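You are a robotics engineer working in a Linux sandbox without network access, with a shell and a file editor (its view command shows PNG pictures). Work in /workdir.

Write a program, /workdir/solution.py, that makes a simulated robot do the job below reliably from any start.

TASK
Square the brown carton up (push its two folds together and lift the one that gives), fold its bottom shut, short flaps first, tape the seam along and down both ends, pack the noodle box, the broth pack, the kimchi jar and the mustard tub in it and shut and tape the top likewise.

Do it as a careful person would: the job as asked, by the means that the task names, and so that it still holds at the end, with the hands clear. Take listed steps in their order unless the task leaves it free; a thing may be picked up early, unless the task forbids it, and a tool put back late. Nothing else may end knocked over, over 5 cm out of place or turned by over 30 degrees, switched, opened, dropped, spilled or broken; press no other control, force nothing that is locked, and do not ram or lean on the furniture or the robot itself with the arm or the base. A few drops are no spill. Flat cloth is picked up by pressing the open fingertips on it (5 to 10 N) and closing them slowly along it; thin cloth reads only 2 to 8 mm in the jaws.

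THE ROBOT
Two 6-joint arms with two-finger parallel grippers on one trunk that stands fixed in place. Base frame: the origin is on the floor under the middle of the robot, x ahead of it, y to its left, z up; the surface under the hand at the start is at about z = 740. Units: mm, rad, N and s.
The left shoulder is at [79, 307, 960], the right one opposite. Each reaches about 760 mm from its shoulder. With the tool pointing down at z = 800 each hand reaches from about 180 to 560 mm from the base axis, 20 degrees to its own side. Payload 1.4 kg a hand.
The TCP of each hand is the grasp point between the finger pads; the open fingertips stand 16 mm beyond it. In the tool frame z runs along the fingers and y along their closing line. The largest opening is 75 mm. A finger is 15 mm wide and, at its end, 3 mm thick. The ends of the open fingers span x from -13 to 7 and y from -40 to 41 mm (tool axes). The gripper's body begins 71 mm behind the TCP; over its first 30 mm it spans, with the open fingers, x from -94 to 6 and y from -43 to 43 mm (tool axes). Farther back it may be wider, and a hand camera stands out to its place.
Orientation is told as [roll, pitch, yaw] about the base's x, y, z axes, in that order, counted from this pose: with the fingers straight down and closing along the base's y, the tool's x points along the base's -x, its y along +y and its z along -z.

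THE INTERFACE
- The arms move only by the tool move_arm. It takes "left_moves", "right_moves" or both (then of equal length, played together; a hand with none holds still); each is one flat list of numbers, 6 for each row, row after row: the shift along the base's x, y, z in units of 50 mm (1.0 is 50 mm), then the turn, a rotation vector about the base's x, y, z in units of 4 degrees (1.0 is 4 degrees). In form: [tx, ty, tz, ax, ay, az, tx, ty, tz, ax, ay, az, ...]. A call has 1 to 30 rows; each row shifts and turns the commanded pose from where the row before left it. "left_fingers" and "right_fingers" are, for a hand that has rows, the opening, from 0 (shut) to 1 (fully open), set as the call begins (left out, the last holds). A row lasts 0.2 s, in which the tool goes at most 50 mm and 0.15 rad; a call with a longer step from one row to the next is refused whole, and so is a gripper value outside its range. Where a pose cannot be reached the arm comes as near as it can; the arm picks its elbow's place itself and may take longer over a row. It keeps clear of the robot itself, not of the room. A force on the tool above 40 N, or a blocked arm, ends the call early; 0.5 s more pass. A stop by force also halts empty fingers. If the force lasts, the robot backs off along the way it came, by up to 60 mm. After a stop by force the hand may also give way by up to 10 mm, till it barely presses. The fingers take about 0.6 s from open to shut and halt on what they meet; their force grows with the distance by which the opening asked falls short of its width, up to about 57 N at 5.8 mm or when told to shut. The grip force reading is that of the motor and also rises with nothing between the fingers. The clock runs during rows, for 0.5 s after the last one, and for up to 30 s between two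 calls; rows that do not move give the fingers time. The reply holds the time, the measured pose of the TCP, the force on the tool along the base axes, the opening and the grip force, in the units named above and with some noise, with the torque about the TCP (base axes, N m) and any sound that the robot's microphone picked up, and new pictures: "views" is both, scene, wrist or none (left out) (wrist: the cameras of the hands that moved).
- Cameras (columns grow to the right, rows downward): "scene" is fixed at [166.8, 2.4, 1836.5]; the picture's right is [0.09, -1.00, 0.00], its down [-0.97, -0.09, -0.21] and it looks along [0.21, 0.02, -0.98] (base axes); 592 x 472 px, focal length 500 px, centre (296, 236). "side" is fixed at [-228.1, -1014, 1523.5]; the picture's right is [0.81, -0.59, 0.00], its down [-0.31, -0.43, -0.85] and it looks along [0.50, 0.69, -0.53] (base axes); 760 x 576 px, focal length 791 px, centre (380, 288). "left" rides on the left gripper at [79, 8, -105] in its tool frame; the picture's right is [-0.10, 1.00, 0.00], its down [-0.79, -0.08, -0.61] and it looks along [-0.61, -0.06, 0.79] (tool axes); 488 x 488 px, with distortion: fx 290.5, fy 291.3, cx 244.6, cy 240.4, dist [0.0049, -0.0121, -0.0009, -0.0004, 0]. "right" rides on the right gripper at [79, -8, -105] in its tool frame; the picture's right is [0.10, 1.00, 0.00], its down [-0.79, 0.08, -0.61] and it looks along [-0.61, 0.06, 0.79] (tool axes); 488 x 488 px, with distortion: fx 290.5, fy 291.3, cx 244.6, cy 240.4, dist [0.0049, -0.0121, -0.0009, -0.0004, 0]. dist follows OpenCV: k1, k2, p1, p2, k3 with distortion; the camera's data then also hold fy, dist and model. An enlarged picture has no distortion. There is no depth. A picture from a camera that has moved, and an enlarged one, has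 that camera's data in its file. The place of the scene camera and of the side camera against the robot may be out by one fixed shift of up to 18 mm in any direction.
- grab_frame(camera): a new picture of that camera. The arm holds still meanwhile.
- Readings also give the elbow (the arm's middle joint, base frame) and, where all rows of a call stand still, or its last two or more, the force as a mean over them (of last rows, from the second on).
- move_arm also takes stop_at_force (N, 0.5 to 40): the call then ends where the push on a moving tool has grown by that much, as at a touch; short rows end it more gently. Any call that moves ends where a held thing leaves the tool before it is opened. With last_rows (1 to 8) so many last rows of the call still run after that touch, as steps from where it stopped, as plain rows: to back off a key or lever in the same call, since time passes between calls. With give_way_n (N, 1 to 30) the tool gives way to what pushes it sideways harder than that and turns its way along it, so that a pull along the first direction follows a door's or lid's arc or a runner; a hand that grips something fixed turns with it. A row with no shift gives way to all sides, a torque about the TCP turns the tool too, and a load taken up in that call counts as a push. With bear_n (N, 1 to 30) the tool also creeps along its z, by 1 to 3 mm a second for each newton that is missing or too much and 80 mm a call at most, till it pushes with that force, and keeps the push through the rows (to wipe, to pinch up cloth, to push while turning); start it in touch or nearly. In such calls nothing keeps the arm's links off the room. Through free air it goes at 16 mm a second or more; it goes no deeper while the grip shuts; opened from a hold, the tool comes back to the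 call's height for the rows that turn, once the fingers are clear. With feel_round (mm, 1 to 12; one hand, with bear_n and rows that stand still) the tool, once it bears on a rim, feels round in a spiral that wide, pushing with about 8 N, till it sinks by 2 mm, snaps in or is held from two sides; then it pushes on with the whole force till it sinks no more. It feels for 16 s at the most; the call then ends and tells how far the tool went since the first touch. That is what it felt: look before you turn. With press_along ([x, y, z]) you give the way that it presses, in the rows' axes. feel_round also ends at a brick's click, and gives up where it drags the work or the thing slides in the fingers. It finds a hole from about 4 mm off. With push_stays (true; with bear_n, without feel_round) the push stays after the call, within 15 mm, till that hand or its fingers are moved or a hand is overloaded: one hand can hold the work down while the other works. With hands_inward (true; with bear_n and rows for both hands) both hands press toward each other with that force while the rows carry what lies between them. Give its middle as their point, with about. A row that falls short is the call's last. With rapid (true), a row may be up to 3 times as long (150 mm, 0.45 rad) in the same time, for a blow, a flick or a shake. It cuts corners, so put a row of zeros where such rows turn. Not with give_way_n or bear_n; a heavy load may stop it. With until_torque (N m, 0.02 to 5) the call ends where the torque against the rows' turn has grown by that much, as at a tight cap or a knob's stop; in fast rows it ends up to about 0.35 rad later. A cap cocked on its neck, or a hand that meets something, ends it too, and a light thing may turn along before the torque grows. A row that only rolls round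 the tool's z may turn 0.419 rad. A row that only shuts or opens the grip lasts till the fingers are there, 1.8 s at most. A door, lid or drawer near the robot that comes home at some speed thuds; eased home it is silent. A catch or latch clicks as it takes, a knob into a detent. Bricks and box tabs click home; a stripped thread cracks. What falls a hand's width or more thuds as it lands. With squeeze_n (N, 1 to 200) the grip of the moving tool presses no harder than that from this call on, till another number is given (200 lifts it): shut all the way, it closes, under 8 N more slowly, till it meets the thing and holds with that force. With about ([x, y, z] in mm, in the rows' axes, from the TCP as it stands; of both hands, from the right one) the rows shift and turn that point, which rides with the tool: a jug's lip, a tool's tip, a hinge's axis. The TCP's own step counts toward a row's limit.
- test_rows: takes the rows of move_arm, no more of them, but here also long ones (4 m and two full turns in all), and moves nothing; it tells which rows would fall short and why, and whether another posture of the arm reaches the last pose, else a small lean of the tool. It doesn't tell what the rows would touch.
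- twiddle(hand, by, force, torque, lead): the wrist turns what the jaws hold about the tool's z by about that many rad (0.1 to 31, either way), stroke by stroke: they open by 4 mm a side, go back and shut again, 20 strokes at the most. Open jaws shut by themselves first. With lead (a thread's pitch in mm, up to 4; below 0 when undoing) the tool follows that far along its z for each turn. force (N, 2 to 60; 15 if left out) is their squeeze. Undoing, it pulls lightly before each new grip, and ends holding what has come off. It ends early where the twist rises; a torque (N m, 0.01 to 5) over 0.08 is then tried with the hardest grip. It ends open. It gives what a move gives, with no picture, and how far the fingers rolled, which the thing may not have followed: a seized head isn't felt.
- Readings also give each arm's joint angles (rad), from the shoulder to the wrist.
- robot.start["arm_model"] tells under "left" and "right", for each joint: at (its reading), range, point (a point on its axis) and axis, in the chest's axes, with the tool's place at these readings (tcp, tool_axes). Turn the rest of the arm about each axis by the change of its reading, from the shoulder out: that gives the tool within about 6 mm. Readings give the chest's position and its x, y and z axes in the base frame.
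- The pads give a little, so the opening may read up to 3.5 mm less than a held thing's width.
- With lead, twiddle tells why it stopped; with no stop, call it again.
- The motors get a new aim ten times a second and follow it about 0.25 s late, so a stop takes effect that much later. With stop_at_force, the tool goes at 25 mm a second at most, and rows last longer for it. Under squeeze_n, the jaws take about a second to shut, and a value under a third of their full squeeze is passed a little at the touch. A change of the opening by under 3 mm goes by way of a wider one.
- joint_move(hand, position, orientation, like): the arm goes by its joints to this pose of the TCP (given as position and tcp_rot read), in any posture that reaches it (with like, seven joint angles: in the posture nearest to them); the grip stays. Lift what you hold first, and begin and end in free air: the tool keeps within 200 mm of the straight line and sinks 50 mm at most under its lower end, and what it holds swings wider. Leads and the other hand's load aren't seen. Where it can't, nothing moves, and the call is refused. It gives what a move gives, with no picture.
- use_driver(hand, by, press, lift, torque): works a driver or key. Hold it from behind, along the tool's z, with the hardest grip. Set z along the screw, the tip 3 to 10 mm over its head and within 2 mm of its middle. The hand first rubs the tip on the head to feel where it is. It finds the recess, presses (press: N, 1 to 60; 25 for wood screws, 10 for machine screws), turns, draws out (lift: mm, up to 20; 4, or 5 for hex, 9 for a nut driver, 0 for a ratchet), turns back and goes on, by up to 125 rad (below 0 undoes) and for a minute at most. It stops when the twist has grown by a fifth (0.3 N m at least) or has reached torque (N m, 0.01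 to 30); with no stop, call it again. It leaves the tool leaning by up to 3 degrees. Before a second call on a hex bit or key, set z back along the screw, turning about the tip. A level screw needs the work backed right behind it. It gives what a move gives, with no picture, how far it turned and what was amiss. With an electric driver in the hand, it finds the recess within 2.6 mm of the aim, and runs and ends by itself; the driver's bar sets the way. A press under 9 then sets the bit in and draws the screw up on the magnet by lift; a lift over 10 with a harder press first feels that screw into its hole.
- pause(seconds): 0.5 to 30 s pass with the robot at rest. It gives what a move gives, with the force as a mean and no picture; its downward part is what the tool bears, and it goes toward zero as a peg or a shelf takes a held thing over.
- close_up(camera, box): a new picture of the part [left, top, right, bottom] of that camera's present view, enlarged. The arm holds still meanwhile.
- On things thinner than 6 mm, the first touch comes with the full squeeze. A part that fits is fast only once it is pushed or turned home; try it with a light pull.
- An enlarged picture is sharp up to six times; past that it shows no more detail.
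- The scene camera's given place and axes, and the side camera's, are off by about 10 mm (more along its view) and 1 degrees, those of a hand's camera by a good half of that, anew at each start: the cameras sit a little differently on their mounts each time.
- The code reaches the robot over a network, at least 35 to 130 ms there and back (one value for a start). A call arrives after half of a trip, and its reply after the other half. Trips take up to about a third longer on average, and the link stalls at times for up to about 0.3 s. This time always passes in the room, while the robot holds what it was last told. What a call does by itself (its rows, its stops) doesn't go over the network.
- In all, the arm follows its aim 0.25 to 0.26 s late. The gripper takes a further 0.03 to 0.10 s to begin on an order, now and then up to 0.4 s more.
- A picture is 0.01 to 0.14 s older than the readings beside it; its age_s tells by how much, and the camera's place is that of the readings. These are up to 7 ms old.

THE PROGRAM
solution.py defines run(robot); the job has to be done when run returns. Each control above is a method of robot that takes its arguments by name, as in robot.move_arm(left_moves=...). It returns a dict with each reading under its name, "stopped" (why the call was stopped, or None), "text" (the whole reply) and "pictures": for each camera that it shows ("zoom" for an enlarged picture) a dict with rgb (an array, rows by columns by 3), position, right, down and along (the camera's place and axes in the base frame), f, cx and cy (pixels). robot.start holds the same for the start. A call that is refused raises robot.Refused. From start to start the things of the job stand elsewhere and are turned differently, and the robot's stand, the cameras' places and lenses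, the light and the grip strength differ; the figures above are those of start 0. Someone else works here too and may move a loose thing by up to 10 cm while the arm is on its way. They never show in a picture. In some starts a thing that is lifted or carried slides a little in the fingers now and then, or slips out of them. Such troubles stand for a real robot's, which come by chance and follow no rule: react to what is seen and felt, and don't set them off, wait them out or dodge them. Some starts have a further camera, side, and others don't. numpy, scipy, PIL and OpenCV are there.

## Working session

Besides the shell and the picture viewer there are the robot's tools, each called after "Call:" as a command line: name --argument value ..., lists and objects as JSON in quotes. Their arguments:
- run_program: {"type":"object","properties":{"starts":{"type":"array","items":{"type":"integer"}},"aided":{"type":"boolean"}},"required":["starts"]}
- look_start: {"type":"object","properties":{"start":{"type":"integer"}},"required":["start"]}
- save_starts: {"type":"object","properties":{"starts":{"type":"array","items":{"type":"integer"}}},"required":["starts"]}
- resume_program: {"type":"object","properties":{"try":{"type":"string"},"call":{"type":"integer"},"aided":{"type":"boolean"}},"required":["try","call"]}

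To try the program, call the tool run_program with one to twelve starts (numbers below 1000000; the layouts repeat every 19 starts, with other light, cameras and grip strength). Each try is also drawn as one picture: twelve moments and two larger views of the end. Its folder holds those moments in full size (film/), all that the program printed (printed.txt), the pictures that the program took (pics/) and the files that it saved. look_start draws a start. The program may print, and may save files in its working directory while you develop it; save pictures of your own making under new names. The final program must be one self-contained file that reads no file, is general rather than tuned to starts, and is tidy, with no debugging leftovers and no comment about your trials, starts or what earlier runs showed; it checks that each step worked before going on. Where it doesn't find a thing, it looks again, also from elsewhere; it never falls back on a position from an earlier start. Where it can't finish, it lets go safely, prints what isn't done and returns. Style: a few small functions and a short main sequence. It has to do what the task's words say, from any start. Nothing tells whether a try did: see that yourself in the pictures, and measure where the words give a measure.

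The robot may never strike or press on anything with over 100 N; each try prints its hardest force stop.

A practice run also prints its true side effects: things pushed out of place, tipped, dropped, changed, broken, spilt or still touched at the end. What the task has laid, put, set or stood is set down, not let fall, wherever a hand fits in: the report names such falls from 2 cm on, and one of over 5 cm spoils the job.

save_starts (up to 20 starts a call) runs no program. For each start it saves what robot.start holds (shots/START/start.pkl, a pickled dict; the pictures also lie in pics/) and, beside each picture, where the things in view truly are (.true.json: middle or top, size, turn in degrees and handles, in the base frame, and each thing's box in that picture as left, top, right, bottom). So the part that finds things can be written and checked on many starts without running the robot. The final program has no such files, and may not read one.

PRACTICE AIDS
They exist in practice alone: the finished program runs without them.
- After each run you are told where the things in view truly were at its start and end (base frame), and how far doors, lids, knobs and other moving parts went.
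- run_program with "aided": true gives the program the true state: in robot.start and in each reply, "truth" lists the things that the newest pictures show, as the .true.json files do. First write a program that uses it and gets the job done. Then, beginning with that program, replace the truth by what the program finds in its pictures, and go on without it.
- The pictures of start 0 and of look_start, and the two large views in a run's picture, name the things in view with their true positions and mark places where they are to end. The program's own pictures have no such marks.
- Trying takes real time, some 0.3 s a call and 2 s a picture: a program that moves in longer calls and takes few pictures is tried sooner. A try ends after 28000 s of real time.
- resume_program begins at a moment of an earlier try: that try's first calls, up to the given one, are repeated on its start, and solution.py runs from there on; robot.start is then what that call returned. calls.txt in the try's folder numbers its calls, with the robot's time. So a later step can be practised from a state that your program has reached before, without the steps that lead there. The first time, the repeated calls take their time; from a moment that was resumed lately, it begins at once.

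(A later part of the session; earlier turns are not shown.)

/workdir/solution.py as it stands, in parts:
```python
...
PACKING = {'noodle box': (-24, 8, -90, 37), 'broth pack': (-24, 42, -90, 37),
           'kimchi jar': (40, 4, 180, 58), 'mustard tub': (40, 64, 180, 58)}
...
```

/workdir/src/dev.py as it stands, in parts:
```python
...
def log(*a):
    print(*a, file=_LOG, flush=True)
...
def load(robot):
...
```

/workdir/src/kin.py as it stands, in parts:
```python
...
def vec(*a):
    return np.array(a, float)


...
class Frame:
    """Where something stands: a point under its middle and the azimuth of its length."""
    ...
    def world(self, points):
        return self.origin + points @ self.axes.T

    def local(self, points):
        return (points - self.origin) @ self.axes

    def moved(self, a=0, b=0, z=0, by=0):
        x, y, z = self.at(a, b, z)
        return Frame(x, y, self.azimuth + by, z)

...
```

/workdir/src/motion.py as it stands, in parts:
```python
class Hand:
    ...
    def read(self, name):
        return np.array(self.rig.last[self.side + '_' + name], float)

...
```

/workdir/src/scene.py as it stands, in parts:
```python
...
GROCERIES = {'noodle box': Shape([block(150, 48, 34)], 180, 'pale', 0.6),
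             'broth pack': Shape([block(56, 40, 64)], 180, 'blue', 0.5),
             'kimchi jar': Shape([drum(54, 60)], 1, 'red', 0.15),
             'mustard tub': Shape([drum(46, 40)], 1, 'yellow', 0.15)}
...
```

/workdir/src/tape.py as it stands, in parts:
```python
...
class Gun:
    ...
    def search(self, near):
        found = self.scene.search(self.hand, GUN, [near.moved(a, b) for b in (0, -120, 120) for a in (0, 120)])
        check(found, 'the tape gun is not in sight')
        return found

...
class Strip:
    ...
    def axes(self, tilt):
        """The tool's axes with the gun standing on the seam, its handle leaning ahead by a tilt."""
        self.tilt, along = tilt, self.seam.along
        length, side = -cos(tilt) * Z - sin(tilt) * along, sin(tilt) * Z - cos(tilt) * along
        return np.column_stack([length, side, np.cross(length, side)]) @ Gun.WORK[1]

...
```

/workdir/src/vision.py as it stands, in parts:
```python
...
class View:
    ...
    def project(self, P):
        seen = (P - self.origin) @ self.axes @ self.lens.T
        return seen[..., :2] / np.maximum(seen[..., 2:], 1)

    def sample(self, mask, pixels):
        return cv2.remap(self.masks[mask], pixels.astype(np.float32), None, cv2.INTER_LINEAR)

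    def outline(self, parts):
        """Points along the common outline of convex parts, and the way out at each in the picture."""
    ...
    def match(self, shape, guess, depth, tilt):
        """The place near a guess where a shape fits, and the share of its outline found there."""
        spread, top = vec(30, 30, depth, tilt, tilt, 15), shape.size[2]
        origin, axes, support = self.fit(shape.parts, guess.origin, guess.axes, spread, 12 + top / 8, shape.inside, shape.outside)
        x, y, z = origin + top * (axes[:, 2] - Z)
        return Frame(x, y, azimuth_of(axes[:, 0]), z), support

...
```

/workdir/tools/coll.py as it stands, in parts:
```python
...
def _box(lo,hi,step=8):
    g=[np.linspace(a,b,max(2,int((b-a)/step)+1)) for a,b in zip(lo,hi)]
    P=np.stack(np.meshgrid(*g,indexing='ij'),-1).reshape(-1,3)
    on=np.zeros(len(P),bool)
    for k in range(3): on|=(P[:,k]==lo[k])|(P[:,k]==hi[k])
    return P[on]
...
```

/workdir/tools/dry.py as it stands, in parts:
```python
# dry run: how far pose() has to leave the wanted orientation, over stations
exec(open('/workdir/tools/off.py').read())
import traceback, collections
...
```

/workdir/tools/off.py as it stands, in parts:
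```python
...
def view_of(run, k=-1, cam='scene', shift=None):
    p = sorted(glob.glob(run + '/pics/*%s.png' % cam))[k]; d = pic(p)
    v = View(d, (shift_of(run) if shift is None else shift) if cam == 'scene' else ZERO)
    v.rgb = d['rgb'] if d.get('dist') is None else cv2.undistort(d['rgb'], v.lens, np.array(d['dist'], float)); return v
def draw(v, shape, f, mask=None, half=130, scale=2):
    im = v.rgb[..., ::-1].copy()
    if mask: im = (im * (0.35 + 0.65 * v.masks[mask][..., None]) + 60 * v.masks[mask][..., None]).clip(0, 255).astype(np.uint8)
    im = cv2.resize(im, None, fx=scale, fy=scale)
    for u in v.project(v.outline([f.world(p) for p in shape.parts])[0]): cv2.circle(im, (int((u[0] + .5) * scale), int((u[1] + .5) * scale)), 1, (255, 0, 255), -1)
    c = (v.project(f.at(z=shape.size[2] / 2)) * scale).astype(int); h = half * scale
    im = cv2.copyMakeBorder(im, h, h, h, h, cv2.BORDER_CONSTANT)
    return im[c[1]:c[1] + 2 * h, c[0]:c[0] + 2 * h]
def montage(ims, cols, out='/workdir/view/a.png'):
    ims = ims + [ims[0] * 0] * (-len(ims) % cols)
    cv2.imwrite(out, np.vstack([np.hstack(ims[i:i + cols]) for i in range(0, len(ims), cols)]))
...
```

```bash
cd /workdir; cat tools/off.py; ls runs/069_start22; ls runs/069_start22/pics | head -100 | tr '\n' ' '; cat runs/069_start22/log.txt | cut -c1-170
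```

```text
# offline helpers: exec solution sources without dev part
import sys, os, json, glob, re, pickle
import numpy as np, cv2
from PIL import Image
_src = ''.join(open('/workdir/src/%s.py' % n).read() for n in 'kin motion vision scene goods carton tape main'.split())
exec(compile(_src, 'sol', 'exec'))
np.set_printoptions(precision=1, suppress=True, linewidth=200)
def pic(path):
    d = json.load(open(path[:-4] + '.json')); d = {k: np.array(v) if isinstance(v, list) else v for k, v in d.items()}
    d['rgb'] = np.array(Image.open(path).convert('RGB')); return d
def shift_of(run):
    m = re.findall(r'place_camera.*?\[(.*?)\]', open(run + '/log.txt').read())
    return vec(*map(float, m[-1].split()))
def view_of(run, k=-1, cam='scene', shift=None):
    p = sorted(glob.glob(run + '/pics/*%s.png' % cam))[k]; d = pic(p)
    v = View(d, (shift_of(run) if shift is None else shift) if cam == 'scene' else ZERO)
    v.rgb = d['rgb'] if d.get('dist') is None else cv2.undistort(d['rgb'], v.lens, np.array(d['dist'], float)); return v
def draw(v, shape, f, mask=None, half=130, scale=2):
    im = v.rgb[..., ::-1].copy()
    if mask: im = (im * (0.35 + 0.65 * v.masks[mask][..., None]) + 60 * v.masks[mask][..., None]).clip(0, 255).astype(np.uint8)
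    im = cv2.resize(im, None, fx=scale, fy=scale)
    for u in v.project(v.outline([f.world(p) for p in shape.parts])[0]): cv2.circle(im, (int((u[0] + .5) * scale), int((u[1] + .5) * scale)), 1, (255, 0, 255), -1)
    c = (v.project(f.at(z=shape.size[2] / 2)) * scale).astype(int); h = half * scale
    im = cv2.copyMakeBorder(im, h, h, h, h, cv2.BORDER_CONSTANT)
    return im[c[1]:c[1] + 2 * h, c[0]:c[0] + 2 * h]
def montage(ims, cols, out='/workdir/view/a.png'):
    ims = ims + [ims[0] * 0] * (-len(ims) % cols)
    cv2.imwrite(out, np.vstack([np.hstack(ims[i:i + cols]) for i in range(0, len(ims), cols)]))
def show(f): return 'F(%.0f,%.0f,%.0f|%.1f)' % (*f.origin, f.azimuth) if f else None
calls.txt
film
film.png
log.txt
moves.txt
pics
printed.txt
s01_tips.jpg
s02_red.jpg
s03_kim.jpg
s04_kim.jpg
s05_box.jpg
s06_noo.jpg
s07_noo.jpg
s08_box.jpg
s09_box.jpg
s10_box.jpg
s11_box.jpg
s12_box.jpg
s13_box.jpg
s14_box.jpg
s15_red.jpg
s16_red.jpg
s17_red.jpg
s18_red.jpg
s19_red.jpg
s20_red.jpg
s21_box.jpg
s22_box.jpg
s23_box.jpg
s24_box.jpg
s25_noo.jpg
s26_noo.jpg
s27_box.jpg
s28_bro.jpg
s29_bro.jpg
s30_box.jpg
s31_bro.jpg
s32_box.jpg
s33_bro.jpg
s34_bro.jpg
s35_box.jpg
s36_bro.jpg
s37_bro.jpg
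s38_box.jpg
s39_kim.jpg
s40_kim.jpg
s41_box.jpg
s42_kim.jpg
s43_kim.jpg
s44_box.jpg
s45_mus.jpg
s46_mus.jpg
s47_box.jpg
s48_mus.jpg
s49_mus.jpg
s50_box.jpg
s51_box.jpg
s52_box.jpg
s53_box.jpg
s54_red.jpg
s55_red.jpg
s56_red.jpg
s57_box.jpg
s58_red.jpg
s59_red.jpg
s60_red.jpg
s61_red.jpg
solution.py
000_left.json 000_left.png 000_right.json 000_right.png 000_scene.json 000_scene.png 000_side.json 000_side.png 002_scene.json 002_scene.png 007_scene.json 007_scene.png 012_scene.json 012_scene.png 014_right.json 014_right.png 020_left.json 020_left.png 022_left.json 022_left.png 035_scene.json 035_scene.png 038_left.json 038_left.png 040_left.json 040_left.png 053_scene.json 053_scene.png 063_scene.json 063_scene.png 102_scene.json 102_scene.png 115_scene.json 115_scene.png 124_scene.json 124_scene.png 133_scene.json 133_scene.png 143_scene.json 143_scene.png 145_right.json 145_right.png 147_right.json 147_right.png 149_right.json 149_right.png 159_right.json 159_right.png 161_right.json 161_right.png 163_right.json 163_right.png 242_scene.json 242_scene.png 252_scene.json 252_scene.png 260_scene.json 260_scene.png 273_scene.json 273_scene.png 276_right.json 276_right.png 278_right.json 278_right.png 292_scene.json 292_scene.png 296_left.json 296_left.png 298_left.json 298_left.png 310_scene.json 310_scene.png 313_right.json 313_right.png 318_scene.json 318_scene.png 321_right.json 321_right.png 323_right.json 323_right.png 340_scene.json 340_scene.png 343_right.json 343_right.png 345_right.json 345_right.png 358_scene.json 358_scene.png 361_left.json 361_left.png 363_left.json 363_left.png 373_scene.json 373_scene.png 376_right.json 376_right.png 378_right.json 378_right.png 392_scene.json 392_scene.png tips [ 1 -7 -0]0.59 [ -1 -10   0]0.48
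 13#7 place_camera  -> None [ -9  17 -18]
 21#10 find_limits  -> None F(602,-292,740|2)F(195,-306,740|2)
 24#12   wrist red tape F(293,-560,744|9) true ([289.0, -545.0, 769.0], 5.0, 0)
 25#13 survey  -> None F(400,-170,740|90)nooF(338,-10,740|1)[338.0, -7.0, 757.0] broF(542,101,740|41)[545.0, 107.0, 772.0] kimF(427,86,740|-0)[426.0, 92.0, 770.0] musF(52
 26#14 ======== SAVED step 1
 26#14 plan_move kimchi jar -> ((0.00,[ 0  0 41],R),F(404,120,740|-0)) 
 32#16   wrist kimchi j F(424,92,748|-1) true ([426.0, 92.0, 770.0], 67.0, 0)
 34#18   wrist kimchi j F(424,91,745|-0) true ([426.0, 92.0, 770.0], 67.0, 0)
 38#20 pick_up l kimchi jar (0.00,[ 0  0 41],R) 875 -> 745.23 w52.9 mount[ 1 -2 -4]
 48#24 let_go l 40 -> None [406 120 790]
 53#28 find_carton  -> F(350,-267,740|112) h9 misfit 0.9 
 53#28 plan_move noodle box -> ((0.00,[ 0  0 15],R),F(284,120,740|1)) 
 63#30   wrist noodle b F(337,-9,746|2) true ([338.0, -7.0, 757.0], 1.0, 0)
 64#32   wrist noodle b F(338,-9,744|1) true ([338.0, -7.0, 757.0], 1.0, 0)
 70#34 pick_up l noodle box (0.00,[ 0  0 15],R) 875 -> 744.34 w48.2 mount[ 1 -3 -3]
 80#38 let_go l 40 -> None [286 118 759]
 85#42 find_carton  -> F(350,-267,740|112) h9 misfit 0.9 
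100#47 drag F(400,-187,740|90) -> None 
105#49 find_carton  -> F(395,-191,740|87) h9 misfit 0.9 
145#68 pry r [407   7 745] [ 384 -389  744] R [0 1 0] -> [ 384 -371  749] 
173#78 square_up  -> None 
177#80 find_carton (,,,) () -> F(402,-130,740|85) h157 misfit 2.0 16.5 rW=92
179#81 ======== SAVED step 2
198#89 stand_up 187.00 -> None 
204#91 find_carton (,,,) (,,,) -> F(393,-162,740|92) h262 misfit 2.4 9.8 rW=86
205#92 ======== SAVED step 3
233#98 find_carton (,,) -> F(397,-159,740|93) h262 misfit 1.8 rB=106
233#98 fold_short_flaps 187.00 -> None 
235#99 ======== SAVED step 4
256#106 find_carton (,,) -> F(389,-152,740|91) h236 misfit 2.5 rB=96 fB=51
256#106 fold_long_flaps 187.00 -> None 
258#107 ======== SAVED step 5
274#113 swivel 187.00 F(400,-170,740|145) 6 -> None 
280#115 find_carton  -> F(407,-168,740|145) h236 misfit 2.0 lB=97 rB=96 fB=51
284#117   wrist red tape F(291,-553,740|8) true ([289.0, -545.0, 769.0], 5.0, 0)
286#119   wrist red tape F(290,-553,744|8) true ([289.0, -545.0, 769.0], 5.0, 0)
288#121   wrist red tape F(293,-552,739|8) true ([289.0, -545.0, 769.0], 5.0, 0)
291#123 seize ([25  0 27],R) -> None F(293,-552,739|8) w22.0
297#128 lay F(332,-585,740|39) -> None F(332,-585,739|39) w59.8
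303#130   wrist red tape F(323,-590,753|38) true ([329.0, -579.0, 769.0], 36.0, 0)
305#132   wrist red tape F(323,-590,750|38) true ([329.0, -579.0, 769.0], 36.0, 0)
307#134   wrist red tape F(321,-589,752|38) true ([329.0, -579.0, 769.0], 36.0, 0)
310#136 seize ([50  0 27],R) -> None F(321,-589,748|38) w22.0
312#137 take  -> None F(321,-589,748|38) w22.0
332#142 hold_both_flaps l F(407,-168,927|145) -> None 
335#145 bear r [ 298 -235  909] R [1 2 0] [172  35  66] 6 -> [ 307 -222  911] 
340#149 bear r [ 396 -305  909] R [1 2 0] [172  35  66] 6 -> [ 404 -289  909] 
344#152 bear r [ 441 -242  953] R [ 0  0 -6] [172  35  66] 6 -> [ 436 -239  953] 
345#153 gauge [-0 -0 -1] [ 0  0 14] -> None F(407,-168,927|145) roller[13  4  5] at[-64  39  13]
345#153 line_up  -> None F(407,-168,927|145) roller[13  4  5] at[-64  39  13]
349#155 bear r [ 521 -247  878] R [-2  1  0] [184  39  71] 6 -> [ 514 -241  877] 
355#162 gauge [1 0 0] [-124   -0   -0] -> None F(407,-168,927|145) roller[12  8  5] at[-124    1   -8]
355#162 up_first_end  -> 3 F(407,-168,927|145) roller[12  8  5] at[-124    1   -8]
360#165 along_top -99 -99 -> 0 F(407,-168,927|145) roller[12  8  5] at[-98  -1  11]
361#167 along_top -86 -72 -> 1 F(407,-168,927|145) roller[12  8  5] at[-78   1  12]
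375#177 along_top -57 55 -> 6 F(407,-168,927|145) roller[12  8  5] at[54  1 13]
381#182 along_top 68 101 -> 2 F(407,-168,927|145) roller[12  8  5] at[101   1  11]
382#183 gauge [-0 -0 -1] [ 0  0 14] -> None F(407,-168,927|145) roller[12  7  4] at[101  -2  13]
386#185 bear r [304 -96 911] R [ 1 -1  0] [183  42  71] 5 -> [301 -91 908] 
391#191 down_last_end  -> 3 F(407,-168,927|145) roller[12  7  4] at[128  -2 -48]
393#193 cut  -> None F(407,-168,927|145) roller[12  7  4] at[131  -4 -46]
421#205 put_down  -> None F(321,-589,748|38) w59.8
424#207 find_carton (,,,) (,,) -> F(405,-168,740|146) h190 misfit 2.4 2.9 lB=97 rB=96 fB=90
424#207 tape 187.00 6 -> None 
426#208 ======== SAVED step 6
444#214 swivel 187.00 F(400,-170,740|89) 6 -> None 
448#216 find_carton  -> F(395,-166,740|90) h190 misfit 3.4 rW=87 rB=96 fB=90 bB=90
464#222 lay_down  -> None 
469#224 find_carton (,,,) (,,,) -> F(382,-174,740|92) h157 misfit 3.0 4.8 rB=94
471#225 ======== SAVED step 7
490#234 stand_up 115.50 -> None 
496#236 find_carton (,,,) (,,,) -> F(395,-171,740|93) h190 misfit 3.9 5.7 rW=87 rB=93
497#237 ======== SAVED step 8
504#239   wrist noodle b F(284,133,749|3) true ([286.0, 121.0, 757.0], 1.0, 0)
506#241   wrist noodle b F(283,133,746|3) true ([286.0, 121.0, 757.0], 1.0, 0)
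511#243 pick_up r noodle box (0.00,[ 0  0 15],R) 965.50 -> 746.14 w48.6 mount[ 5  0 -3]
531#251 let_go r 60 793.14 -> None [ 429 -157  772]
539#254 find_carton  -> F(398,-170,740|93) h190 misfit 3.8 rW=87 rB=90
539#254 pack noodle box -> None 
540#255 ======== SAVED step 9
540#255 plan_move broth pack -> ((0.00,[ 0  0 45],R),F(332,72,740|41)) 
540#255 plan_move broth pack -> ((0.00,[ 0  0 45],R),F(332,72,740|41)) 
553#258   wrist broth pa F(541,104,733|42) true ([545.0, 107.0, 772.0], -138.0, 0)
554#260   wrist broth pa F(541,104,733|43) true ([545.0, 107.0, 772.0], -138.0, 0)
560#262 pick_up l broth pack (0.00,[ 0  0 45],R) 875 -> 739.00 w40.0 mount[-0 -4  1]
570#266 let_go l 40 -> None [327  69 785]
580#271 find_carton  -> F(398,-170,740|93) h190 misfit 3.8 rW=87 rB=90
588#274   wrist broth pa F(324,126,744|42) true ([332.0, 121.0, 772.0], -140.0, 0)
588#274 pick_up r broth pack (0.00,[ 0  0 45],R) 965.50 FAILED Failed the broth pack is not where it was
588#274 pack broth pack FAILED Failed the broth pack is not where it was
598#278 back_off  -> None 
598#279 find_carton  -> F(398,-171,740|93) h190 misfit 3.9 rW=87 rB=90
606#282   wrist broth pa F(324,148,742|43) true ([331.0, 130.0, 772.0], -140.0, 0)
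608#284   wrist broth pa F(323,147,741|44) true ([331.0, 130.0, 772.0], -140.0, 0)
613#286 pick_up r broth pack (0.00,[ 0  0 45],R) 965.50 -> 741.22 w56.2 mount[ 3  1 -4]
625#290 let_go r 60 852.22 FAILED Failed the broth pack would not go down to its place
625#290 pack broth pack FAILED Failed the broth pack would not go down to its place
639#295 let_go r 40 -> None [318 143 780]
650#299 back_off  -> None 
650#300 find_carton  -> F(401,-171,740|92) h190 misfit 3.5 rW=87 rB=90
657#303   wrist broth pa F(318,143,742|45) true ([326.0, 125.0, 772.0], -139.0, 0)
659#305   wrist broth pa F(318,142,740|46) true ([326.0, 125.0, 772.0], -139.0, 0)
664#307 pick_up r broth pack (0.00,[ 0  0 45],R) 965.50 -> 739.65 w56.2 mount[ 3  1 -3]
682#314 let_go r 60 850.65 -> None [ 423 -166  817]
689#317 find_carton  -> F(405,-171,740|90) h190 misfit 3.4 rW=87 rB=90
689#317 pack broth pack -> None 
691#318 ======== SAVED step 10
691#318 plan_move kimchi jar -> ((0.00,[ 0  0 41],R),F(404,108,740|0)) 
691#318 plan_move kimchi jar -> ((0.00,[ 0  0 41],R),F(404,108,740|0)) 
696#320   wrist kimchi j F(407,120,746|-0) true ([409.0, 121.0, 770.0], 67.0, 0)
698#322   wrist kimchi j F(408,121,744|-0) true ([409.0, 121.0, 770.0], 67.0, 0)
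702#324 pick_up l kimchi jar (0.00,[ 0  0 41],R) 875 -> 744.33 w52.9 mount[ 1 -2 -4]
711#328 let_go l 40 -> None [404 105 787]
717#332 find_carton  -> F(405,-171,740|90) h190 misfit 3.2 rW=87 rB=90
727#335   wrist kimchi j F(401,122,746|0) true ([406.0, 106.0, 770.0], 67.0, 0)
729#337   wrist kimchi j F(400,121,743|-0) true ([406.0, 106.0, 770.0], 67.0, 0)
734#339 pick_up r kimchi jar (0.00,[ 0  0 41],R) 965.50 -> 742.88 w53.3 mount[ 2  0 -2]
756#347 let_go r 60 811.88 -> None [ 361 -172  792]
762#350 find_carton  -> F(404,-171,740|91) h190 misfit 3.3 rW=87 rB=90
762#350 pack kimchi jar -> None 
763#351 ======== SAVED step 11
763#351 plan_move mustard tub -> ((0.00,[ 0  0 21],R),F(416,108,740|0)) 
763#351 plan_move mustard tub -> ((0.00,[ 0  0 21],R),F(416,108,740|0)) 
778#353   wrist mustard  F(521,220,748|0) true ([522.0, 223.0, 760.0], -3.0, 0)
779#355   wrist mustard  F(522,223,745|-0) true ([522.0, 223.0, 760.0], -3.0, 0)
785#357 pick_up l mustard tub (0.00,[ 0  0 21],R) 875 -> 745.47 w44.6 mount[ 1 -3 -6]
794#361 let_go l 40 -> None [417 108 767]
800#365 find_carton  -> F(404,-171,740|90) h190 misfit 3.2 rW=87 rB=90
810#368   wrist mustard  F(411,127,743|-0) true ([418.0, 111.0, 760.0], -3.0, 0)
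812#370   wrist mustard  F(410,128,744|-0) true ([418.0, 111.0, 760.0], -3.0, 0)
817#372 pick_up r mustard tub (0.00,[ 0  0 21],R) 965.50 -> 743.73 w45.0 mount[ 3 -0 -4]
839#380 let_go r 60 852.73 -> None [ 370 -173  822]
844#383 find_carton  -> F(404,-171,740|91) h190 misfit 3.2 rW=87 rB=90
844#383 pack mustard tub -> None 
846#384 ======== SAVED step 12
874#390 find_carton (,,) -> F(404,-172,740|91) h190 misfit 2.1 rB=90 rT=97
874#390 fold_short_flaps 115.50 -> None 
876#391 ======== SAVED step 13
898#398 find_carton (,,) -> F(400,-169,740|91) h165 misfit 2.8 rB=90 rT=97 bT=51
898#398 fold_long_flaps 115.50 -> None 
899#399 ======== SAVED step 14
916#405 swivel 115.50 F(400,-170,740|145) 9 -> None 
922#407 find_carton  -> F(407,-163,740|141) h165 misfit 2.4 bT=51
926#409   wrist red tape F(329,-591,748|38) true ([334.0, -581.0, 769.0], 35.0, 0)
928#411   wrist red tape F(329,-591,749|38) true ([334.0, -581.0, 769.0], 35.0, 0)
930#413   wrist red tape F(327,-590,752|38) true ([334.0, -581.0, 769.0], 35.0, 0)
934#415 seize ([50  0 27],R) -> None F(327,-590,748|38) w22.0
936#416 take  -> None F(327,-590,748|38) w22.0
955#421 hold_both_flaps l F(407,-163,856|141) -> None 
959#424 bear r [ 294 -224  838] R [2 2 0] [172  35  66] 6 -> [ 303 -209  842] 
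964#428 bear r [ 388 -299  838] R [2 2 0] [172  35  66] 6 -> [ 395 -286  840] 
968#431 bear r [ 434 -240  882] R [ 0  0 -6] [172  35  66] 6 -> [ 424 -237  878] 
968#432 gauge [-0 -0 -1] [ 0  0 14] -> None F(407,-163,856|140) roller[10  3  4] at[-58  44  13]
968#432 line_up  -> None F(407,-163,856|140) roller[10  3  4] at[-58  44  13]
972#434 bear r [ 513 -251  806] R [-2  2  0] [181  38  70] 6 -> [ 509 -247  808] 
978#441 gauge [1 0 0] [-124   -0   -0] -> None F(407,-163,856|140) roller[ 9 10  4] at[-123    2   -7]
978#441 up_first_end  -> 3 F(407,-163,856|140) roller[ 9 10  4] at[-123    2   -7]
983#444 along_top -99 -99 -> 1 F(407,-163,856|140) roller[ 9 10  4] at[-97   1  11]
985#446 along_top -86 -72 -> 1 F(407,-163,856|140) roller[ 9 10  4] at[-77   0  12]
998#456 along_top -57 55 -> 7 F(407,-163,856|140) roller[ 9 10  4] at[56  2 10]
1005#461 along_top 68 101 -> 2 F(407,-163,856|140) roller[ 9 10  4] at[102   0   8]
1006#462 gauge [-0 -0 -1] [ 0  0 14] -> None F(407,-163,856|140) roller[6 7 3] at[102  -1  13]
1010#464 bear r [311 -83 839] R [ 1 -1  0] [178  42  69] 5 -> [304 -70 837] 
1015#470 down_last_end  -> 2 F(407,-163,856|140) roller[6 7 3] at[136  -0 -49]
1016#471 cut  -> None F(407,-163,856|140) roller[6 7 3] at[137  -3 -47]
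1044#483 put_down  -> None F(327,-590,748|38) w59.8
1047#485 find_carton (,,,) (,,) -> F(406,-161,740|142) h119 misfit 2.1 2.9 bT=90
1047#485 tape 115.50 9 -> None 
1049#486 ======== SAVED step 15
1053#488   wrist red tape F(337,-594,750|38) true ([335.0, -586.0, 769.0], 35.0, 0)
1055#490   wrist red tape F(337,-595,748|38) true ([335.0, -586.0, 769.0], 35.0, 0)
1056#492   wrist red tape F(340,-590,739|38) true ([335.0, -586.0, 769.0], 35.0, 0)
1060#494 seize ([25  0 27],R) -> None F(340,-590,739|38) w22.0
1066#499 lay F(293,-560,740|9) -> None F(293,-560,739|9) w59.8
1068#501   wrist red tape F(292,-563,746|9) true ([293.0, -553.0, 769.0], 7.0, 0)
1072#503 ======== SAVED step 16
DONE
real time 1370
```

```bash
cd /workdir; cat > /tmp/p1.py <<'E'
exec(open('/workdir/tools/off.py').read())
ims=[]
for run,ks in (('069_start22',(273,292,358,392)),('069_start21',None)):
    fs=sorted(glob.glob('runs/%s/pics/*scene.png'%run)); print([os.path.basename(f)[:3] for f in fs])
    idx=[i for i,f in enumerate(fs) if ks and int(os.path.basename(f)[:3]) in ks] if ks else list(range(len(fs)))[-9:-1:1]
    for i in idx:
        v=view_of('runs/'+run,i); c=v.project(vec(400,-170,850)).astype(int)
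        im=v.rgb[c[1]-65:c[1]+65,c[0]-80:c[0]+80,::-1]; im=cv2.resize(im,None,fx=3,fy=3,interpolation=cv2.INTER_CUBIC)
        cv2.putText(im,os.path.basename(fs[i])[:3],(5,20),0,.7,(0,0,0),2); ims.append(im)
montage(ims,4)
E
python3 /tmp/p1.py
```

```text
['000', '002', '007', '012', '035', '053', '063', '102', '115', '124', '133', '143', '242', '252', '260', '273', '292', '310', '318', '340', '358', '373', '392', '407', '426', '433', '441', '450', '530']
['000', '002', '007', '012', '035', '053', '071', '080', '111', '125', '134', '143', '153', '252', '261', '269', '281', '297', '314', '332', '347', '366', '382', '401', '412', '422', '432', '433']
```

View /workdir/view/a.png

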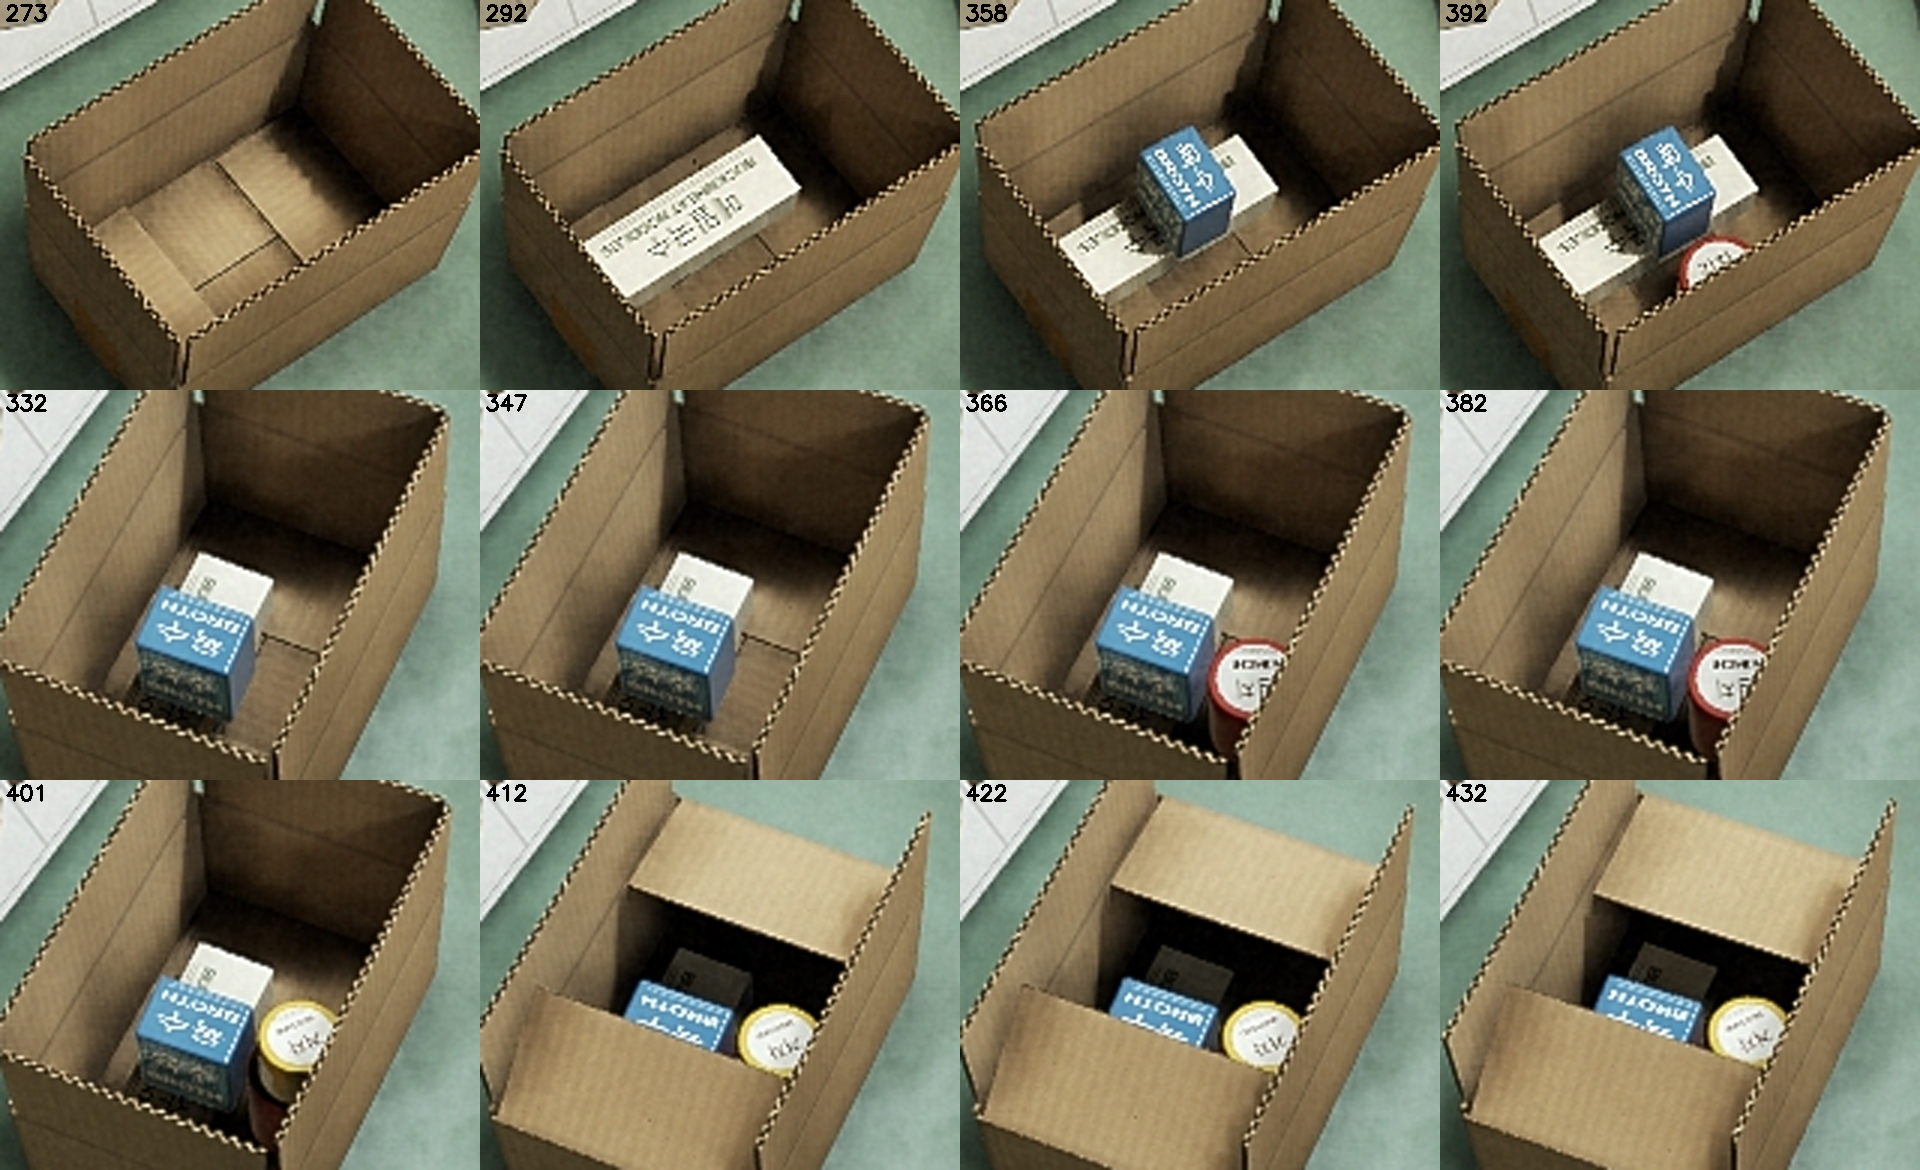

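```bash
cd /workdir; grep -l -E "left the tool|slipped" runs/06[2-9]*/moves.txt runs/06[2-9]*/log.txt 2>/dev/null; echo; grep -l "not where it was" runs/06[2-9]*/log.txt; ls -d runs/06[2-9]* | tr '\n' ' '; echo; grep -h -B2 -A3 -E "left the tool" runs/069_start29/moves.txt | cut -c1-200; grep -h -E "let_go|pack " runs/069_start21/log.txt | cut -c1-150
```

```text
runs/069_start29/moves.txt
runs/063_start0/log.txt
runs/063_start17/log.txt
runs/063_start6/log.txt
runs/066_start17/log.txt
runs/069_start29/log.txt

runs/062_start6/log.txt
runs/068_start28/log.txt
runs/069_start22/log.txt
runs/062_start0 runs/062_start6 runs/063_start0 runs/063_start17 runs/063_start6 runs/064_start0 runs/064_start17 runs/064_start6 runs/065_start0 runs/065_start17 runs/065_start6 runs/066_start17 runs/066_start6 runs/067_start19 runs/067_start20 runs/067_start21 runs/067_start22 runs/067_start23 runs/067_start24 runs/067_start27 runs/067_start28 runs/067_start30 runs/067_start31 runs/067_start36 runs/067_start37 runs/068_start19 runs/068_start20 runs/068_start21 runs/068_start22 runs/068_start24 runs/068_start27 runs/068_start28 runs/068_start30 runs/068_start31 runs/068_start36 runs/069_start21 runs/069_start22 runs/069_start26 runs/069_start28 runs/069_start29 runs/069_start31 
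 68#31 pick_up l tip[408   3 789] F[-0 -0  0] w75  
 72#32 grip l tip[408   3 787] F[0 0 1] w53  
 74#33 move_aside l tip[456  77 870] F[-2  0 -0] w35 stopped in row 9 (left hand): the held thing left the tool; the commanded pose is now the measured one 
 80#34 put_back l tip[406   2 802] F[ 2 -2  6] w0  
 81#35 grip l tip[404   4 802] F[ 0 -1  5] w30  
 82#36 shift l tip[407   3 842] F[ 1  0 -2] w30  
--
341#141 seize r tip[ 440 -558  758] F[0 1 1] w50  BOX[ 356 -237  871  148] rW=87 rB=94 fB=51
343#142 grip r tip[ 440 -559  758] F[-1  1  2] w22  
345#143 take r tip[ 448 -553  883] F[ 0 -0 -1] w0 stopped in row 7 (right hand): the held thing left the tool; the commanded pose is now the measured one BOX[ 356 -237  871  148] rW=87 rB=94 fB=51 bB=
346#144 grip r tip[ 448 -553  883] F[-1 -1 -1] w30  
347#145 shift r tip[ 433 -565  923] F[ 0  1 -1] w30  BOX[ 356 -237  871  148] rW=87 lB=92 rB=94 fB=51 bB=50
349#146 back_off r tip[ 434 -564 1036] F[ 0  0 -0] w30  BOX[ 356 -237  871  148] rW=87 rB=94 fB=51 bB=50
--
683#318 pick_up l tip[622  64 779] F[-3  1 -1] w75  
688#319 grip l tip[623  63 779] F[ 1 -0  2] w40  
690#320 move_aside l tip[554  35 873] F[ 1 -1 -1] w22 stopped in row 9 (left hand): the held thing left the tool; the commanded pose is now the measured one 
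696#321 put_back l tip[622  64 791] F[ 3 -1 -0] w0  
 50#24 let_go l 40 -> None [476 156 754]
 56#28 plan_move broth pack -> ((0.00,[ 0  0 45],R),F(260,96,740|-41)) 
 73#34 pick_up l broth pack (0.00,[ 0  0 45],R) 875 -> 739.00 w39.9 mount[3 0 2]
 83#38 let_go l 40 -> None [261  94 785]
124#52 let_go l 40 -> None [499  84 784]
566#258 let_go l 40 -> None [368  73 754]
604#275 let_go r 60 790.52 -> None [ 429 -152  767]
612#278 pack noodle box -> None 
626#285 pick_up r broth pack (0.00,[ 0  0 45],R) 965.50 -> 743.17 w55.9 mount[-15   7  14]
644#292 let_go r 60 854.17 -> None [ 416 -158  821]
651#295 pack broth pack -> None 
676#306 let_go l 40 -> None [441  83 787]
721#325 let_go r 60 813.07 -> None [ 359 -160  794]
727#328 pack kimchi jar -> None 
760#339 let_go l 40 -> None [441  83 756]
806#358 let_go r 60 848.60 -> None [ 360 -163  821]
811#361 pack mustard tub -> None 
```

```bash
cd /workdir; cat > /tmp/p2.py <<'E'
exec(open('/workdir/tools/off.py').read())
import time
def inside(view, shape, place):
    best=(0,None)
    for by in ((0,) if shape.period==1 else (0,-3,3,-6,6)):
        points, normals = view.outline([place.moved(by=by).world(shape.parts[0])])
        top = points[:, 2] > place.origin[2] + shape.size[2] - 1
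        offs=np.array([(a,b,0) for a in np.arange(-36,36.1,1.5) for b in np.arange(-24,24.1,1.5)])
        pixels=view.project(points[top]+(offs@place.axes.T)[:,None])
        sc=(view.sample(shape.colour,pixels-1.2*normals[top])*(1-view.sample(shape.colour,pixels+1.2*normals[top]))).mean(1)
        if sc.max()>best[0]: best=(sc.max(),place.moved(*offs[sc.argmax()],by=by))
    return best
ims=[]
for run in sorted(glob.glob('runs/06[6-9]*')):
    L=open(run+'/log.txt').read().split('\n')
    fs=sorted(glob.glob(run+'/pics/*scene.png'))
    for i,l in enumerate(L):
        m=re.match(r' *\d+#(\d+) pack (.*) -> None',l)
        if m:
            f=re.search(r'F\((.*?),(.*?),.*?\|(.*?)\)',L[i-1]); box=Frame(*map(float,f.groups())); name=m[2]
            # which picture: count scene grabs
            calls=[c for c in open(run+'/calls.txt') if 'grab_frame' in c or 'move_arm' in c or 'pause' in c]
            t=float(re.match(r' *(\d+)#',l)[1])
            k=min(range(len(fs)),key=lambda k: abs(json.load(open(fs[k][:-4]+'.json')).get('t',-1)-t)) if 't' in json.load(open(fs[0][:-4]+'.json')) else None
            if k is None:
                n=sum(1 for x in L[:i] if 'find_carton' in x and '->' in x); 
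                boxes=sorted(glob.glob(run+'/s*_box.jpg')); ref=cv2.resize(cv2.imread(boxes[n-1]),None,fx=1/1.5,fy=1/1.5).astype(int)
                k=min(range(len(fs)),key=lambda k: np.abs(cv2.resize(cv2.imread(fs[k]),ref.shape[1::-1]).astype(int)-ref).mean())
            v=view_of(run,k); across,floor,cam,_=PACKING[name]; sh=GROCERIES[name]
            place=box.moved(0,across,floor,90*(name=='broth pack'))
            t0=time.time(); sc,f=inside(v,sh,place)
            print(run,name,'%.2f'%sc,f and box.local(f.origin),f and round(f.azimuth-place.azimuth),'%.2fs'%(time.time()-t0))
            ims.append(draw(v,sh,f or place,half=55,scale=3))
montage(ims,6)
E
python3 /tmp/p2.py; cat runs/069_start22/pics/012_scene.json | head -30 | tr -d '\n '
```

```text
{"position":[96.1,128.1,1777.9],"right":[-0.542,-0.8404,0.0],"down":[-0.7888,0.5087,-0.3451],"along":[0.29,-0.187,-0.9386],"f":549.9,"cx":296.0,"cy":236.0,"age_s":0.026}Traceback (most recent call last):
  File "/tmp/p2.py", line 20, in <module>
    f=re.search(r'F\((.*?),(.*?),.*?\|(.*?)\)',L[i-1]); box=Frame(*map(float,f.groups())); name=m[2]
                                                                             ^^^^^^^^
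AttributeError: 'NoneType' object has no attribute 'groups'
```

```bash
cd /workdir; for d in runs/06[6-9]*; do echo "$d $(grep -o 'pick_up [lr].*mount.*' $d/log.txt | sed -E 's/pick_up (.).*mount/\1/' | tr -s ' ' | tr '\n' ' ')"; done; grep -n "wrist\|pick_up" runs/069_start21/log.txt | sed -n 20,50p | cut -c1-150; sed -i 's/f=re.search(r.F\\((\.\*?),(\.\*?),\.\*?\\|(\.\*?)\\).,L\[i-1\]);/f=re.search(r"F\\((.*?),(.*?),.*?\\|(.*?)\\)",[x for x in L[:i] if "find_carton" in x][-1]);/' /tmp/p2.py; python3 /tmp/p2.py
```

```text
runs/066_start17 l[ 4 0 -2] l[ 3 1 -2] 
runs/066_start6 l[-6 -3 14] l[-5 -4 14] r[0 2 9] l[-5 -3 14] r[-0 2 12] l[ 2 -4 19] r[ 0 2 11] l[-5 -3 12] r[ 1 0 10] 
runs/067_start19 l[-2 -1 11] l[-2 -1 13] 
runs/067_start20 l[-7 -4 4] l[-8 -5 7] l[-6 -4 4] 
runs/067_start21 l[3 0 9] l[ 3 -0 10] 
runs/067_start22 l[ 1 -3 3] 
runs/067_start23 l[ 5 -3 5] l[ 5 -2 6] l[ 6 -3 4] r[-1 -4 9] l[ 4 -3 5] r[-4 -4 10] l[ 5 -3 5] r[-1 -4 9] l[ 5 -3 7] r[-1 -4 9] 
runs/067_start24 l[-4 1 16] l[-4 3 16] 
runs/067_start27 
runs/067_start28 l[4 1 8] l[6 1 4] 
runs/067_start30 l[ 4 -0 1] l[ 4 1 -0] l[ 3 -1 -1] 
runs/067_start31 l[ 1 2 -0] l[1 3 4] l[ 1 2 -1] 
runs/067_start36 l[-3 4 8] l[-4 4 8] 
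runs/067_start37 l[-1 -2 5] l[-1 -2 7] 
runs/068_start19 l[-2 -1 13] l[-2 -2 15] r[-4 -3 13] l[-2 -2 15] r[-4 -2 15] l[-1 -1 12] r[-4 -0 14] l[ 5 -2 25] r[-4 -0 13] 
runs/068_start20 l[-7 -4 4] l[-7 -5 6] l[-7 -4 5] 
runs/068_start21 l[ 3 -0 10] l[ 2 -0 7] l[2 0 9] r[-15 6 23] 
runs/068_start22 l[ 1 -3 3] 
runs/068_start24 l[-5 1 16] l[-4 3 16] l[-5 2 18] r[-8 -0 17] r[-8 -0 17] l[-5 2 19] r[-8 0 17] l[-4 3 17] r[-7 0 17] 
runs/068_start27 
runs/068_start28 l[4 1 8] l[5 1 4] l[5 1 5] r[-2 -0 11] 
runs/068_start30 l[ 4 -0 1] l[4 1 2] l[ 4 -1 0] l[ 3 -1 3] 
runs/068_start31 l[2 2 1] l[ 1 2 -1] l[ 2 2 -1] l[ 2 2 -0] r[-4 -5 6] l[0 2 3] r[-0 -6 -2] r[-1 -4 -1] l[-0 2 1] r[-0 -6 -3] 
runs/068_start36 l[-3 4 7] l[-3 4 7] 
runs/069_start21 l[3 0 0] l[3 0 2] l[ 2 -0 1] l[ 2 0 -0] r[-16 7 15] r[-15 7 14] l[3 0 0] r[-17 5 14] l[11 1 3] r[-17 6 15] 
runs/069_start22 l[ 1 -2 -4] l[ 1 -3 -3] r[ 5 0 -3] l[-0 -4 1] r[ 3 1 -4] r[ 3 1 -3] l[ 1 -2 -4] r[ 2 0 -2] l[ 1 -3 -6] r[ 3 -0 -4] 
runs/069_start26 l[ 1 -4 -3] l[ 1 -3 -1] 
runs/069_start28 l[4 0 1] l[ 5 1 -3] 
runs/069_start29 l[-2 -1 -4] l[-2 -1 -4] l[-2 -1 -4] l[-2 -1 -4] r[-10 -2 1] l[-2 -1 -5] 
runs/069_start31 l[ 2 2 -7] l[ 1 2 -9] l[ 3 1 -10] l[ 1 2 -10] l[ 2 2 -8] r[-4 -5 -4] l[ 0 2 -8] r[-4 -5 -2] 
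88:579#264   wrist noodle b F(364,63,745|44) true ([366.0, 68.0, 757.0], 46.0, 0)
89:580#266   wrist noodle b F(367,65,744|44) true ([366.0, 68.0, 757.0], 46.0, 0)
90:586#268 pick_up r noodle box (0.00,[ 0  0 15],R) 965.50 -> 743.52 w47.9 mount[-16   7  15]
95:619#281   wrist broth pa F(259,83,744|-42) true ([257.0, 88.0, 772.0], -41.0, 0)
96:621#283   wrist broth pa F(261,84,743|-43) true ([257.0, 88.0, 772.0], -41.0, 0)
97:626#285 pick_up r broth pack (0.00,[ 0  0 45],R) 965.50 -> 743.17 w55.9 mount[-15   7  14]
104:660#298   wrist kimchi j F(493,88,743|0) true ([498.0, 81.0, 770.0], -175.0, 0)
105:662#300   wrist kimchi j F(498,86,743|0) true ([498.0, 81.0, 770.0], -175.0, 0)
106:666#302 pick_up l kimchi jar (0.00,[ 0  0 41],R) 875 -> 742.80 w52.8 mount[3 0 0]
109:692#313   wrist kimchi j F(444,72,746|0) true ([442.0, 80.0, 770.0], -175.0, 0)
110:693#315   wrist kimchi j F(443,74,744|0) true ([442.0, 80.0, 770.0], -175.0, 0)
111:698#317 pick_up r kimchi jar (0.00,[ 0  0 41],R) 965.50 -> 744.07 w52.8 mount[-17   5  14]
118:744#331   wrist mustard  F(588,63,732|1) true ([586.0, 57.0, 760.0], -150.0, 0)
119:746#333   wrist mustard  F(587,63,731|1) true ([586.0, 57.0, 760.0], -150.0, 0)
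120:751#335 pick_up l mustard tub (2.00,[ 0  0 17],R) 875 -> 739.00 w44.8 mount[11  1  3]
123:776#346   wrist mustard  F(441,71,741|-0) true ([443.0, 78.0, 760.0], -150.0, 0)
124:778#348   wrist mustard  F(442,72,740|-0) true ([443.0, 78.0, 760.0], -150.0, 0)
125:783#350 pick_up r mustard tub (0.00,[ 0  0 21],R) 965.50 -> 739.60 w44.8 mount[-17   6  15]
runs/066_start6 noodle box 0.06 [-16.5 -48.    8. ] -6 0.03s
runs/066_start6 broth pack 0.00 None None 0.01s
runs/066_start6 kimchi jar 0.00 None None 0.00s
runs/066_start6 mustard tub 0.00 None None 0.00s
runs/067_start23 noodle box 0.03 [-31.5  -1.5   8. ] -6 0.02s
runs/067_start23 broth pack 0.00 None None 0.01s
runs/067_start23 kimchi jar 0.00 None None 0.00s
runs/067_start23 mustard tub 0.00 None None 0.00s
runs/068_start19 noodle box 0.00 None None 0.03s
runs/068_start19 broth pack 0.00 None None 0.02s
runs/068_start19 kimchi jar 0.00 None None 0.00s
runs/068_start19 mustard tub 0.00 None None 0.00s
runs/068_start24 noodle box 0.00 None None 0.02s
runs/068_start24 broth pack 0.00 None None 0.01s
runs/068_start24 kimchi jar 0.00 None None 0.00s
runs/068_start24 mustard tub 0.00 None None 0.00s
runs/068_start31 noodle box 0.00 None None 0.02s
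runs/068_start31 broth pack 0.00 None None 0.01s
runs/068_start31 kimchi jar 0.00 None None 0.00s
runs/068_start31 mustard tub 0.00 None None 0.00s
runs/069_start21 noodle box 0.78 [ 16.5 -27.    8. ] 0 0.02s
runs/069_start21 broth pack 0.86 [ 24. -12.  42.] 3 0.01s
runs/069_start21 kimchi jar 0.55 [ 7.5 38.5  4. ] 0 0.00s
runs/069_start21 mustard tub 0.84 [ 6. 40. 64.] 0 0.00s
runs/069_start22 noodle box 0.95 [  3. -27.   8.] -3 0.02s
runs/069_start22 broth pack 0.88 [ -1.5 -13.5  42. ] -6 0.01s
runs/069_start22 kimchi jar 0.52 [-6.  44.5  4. ] 0 0.00s
runs/069_start22 mustard tub 0.80 [-4.5 34.  64. ] 0 0.00s
runs/069_start29 noodle box 0.81 [ 21.  -25.5   8. ] 0 0.02s
```

```bash
cd /workdir; sed -i 's#runs/06\[6-9\]\*#runs/069*#; s/montage(ims,6)/montage(ims,5)/' /tmp/p2.py; python3 /tmp/p2.py >/dev/null; grep -E "^ *(6[0-9][0-9]|7[0-5][0-9])#" runs/069_start22/moves.txt | grep -E " r tip" | cut -c1-150 | sed -n 12,45p
```

```text
635#293 grip r tip[318 143 783] F[1 1 4] w56  
638#294 grip r tip[318 143 783] F[0 1 3] w56  
639#295 grip r tip[318 143 780] F[ 1  0 -0] w66  
641#296 grip r tip[319 144 781] F[-2 -2 -1] w75  
642#297 shift r tip[318 143 826] F[-1 -1  0] w75  
644#298 back_off r tip[318 142 991] F[-2 -2 -1] w75  
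650#299 back_off r tip[ 179 -536 1006] F[ 0 -1  2] w75  BOX[ 480 -169  797   91] rW=87
657#302 _traced_play r tip[326 118 854] F[0 2 1] w75  BOX[ 480 -169  797   91] lW=87
657#302 pick_up r tip[326 118 854] F[0 2 1] w75  
659#304 pick_up r tip[318 143 819] F[-2 -4  0] w75  
661#306 pick_up r tip[317 141 783] F[ 1  1 -1] w75  
664#307 grip r tip[318 141 783] F[ 0 -2  0] w56  
670#308 pack r tip[ 411 -172  942] F[-0  0 -2] w56  BOX[ 404 -174  797   91] rW=87 lW=87
671#309 pack r tip[ 424 -165  860] F[-0 -0 -1] w56  
674#310 grip r tip[ 424 -166  844] F[ 0 -0 -1] w56  
676#311 grip r tip[ 424 -165  829] F[ 0  0 -1] w56  
678#312 grip r tip[ 423 -166  819] F[0 2 5] w56  
681#313 grip r tip[ 423 -166  819] F[-0  1  3] w56  
682#314 grip r tip[ 423 -166  817] F[-2  0 -0] w66  BOX[ 406 -173  797   90] rW=87 lW=87
684#315 pack r tip[ 423 -166  966] F[-2  0 -0] w66  
689#316 look r tip[ 181 -535 1006] F[ 1 -0  1] w66  BOX[ 483 -170  797   90] rW=87
727#334 _traced_play r tip[409 101 852] F[ 1  2 -0] w75  BOX[ 483 -170  797   90] lW=87
727#334 pick_up r tip[409 101 852] F[ 1  2 -0] w75  
729#336 pick_up r tip[401 120 819] F[-2 -4 -0] w75  
730#338 pick_up r tip[402 121 784] F[-1 -1  0] w75  
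734#339 grip r tip[401 121 782] F[-0 -0 -0] w53  
743#341 _traced_play r tip[ 386 -171  940] F[ 1 -1 -1] w53  BOX[ 406 -173  797   90] rW=87 lW=87
743#341 pack r tip[ 386 -171  940] F[ 1 -1 -1] w53  
745#342 pack r tip[ 366 -172  834] F[-1 -0 -1] w53  
748#343 grip r tip[ 366 -171  820] F[-0 -0 -1] w53  
750#344 grip r tip[ 366 -171  805] F[-1 -1 -1] w53  
752#345 grip r tip[ 365 -171  793] F[0 0 2] w53  
755#346 grip r tip[ 362 -171  792] F[-0  1  3] w53  
756#347 grip r tip[ 361 -172  792] F[-1  1  3] w63  
```

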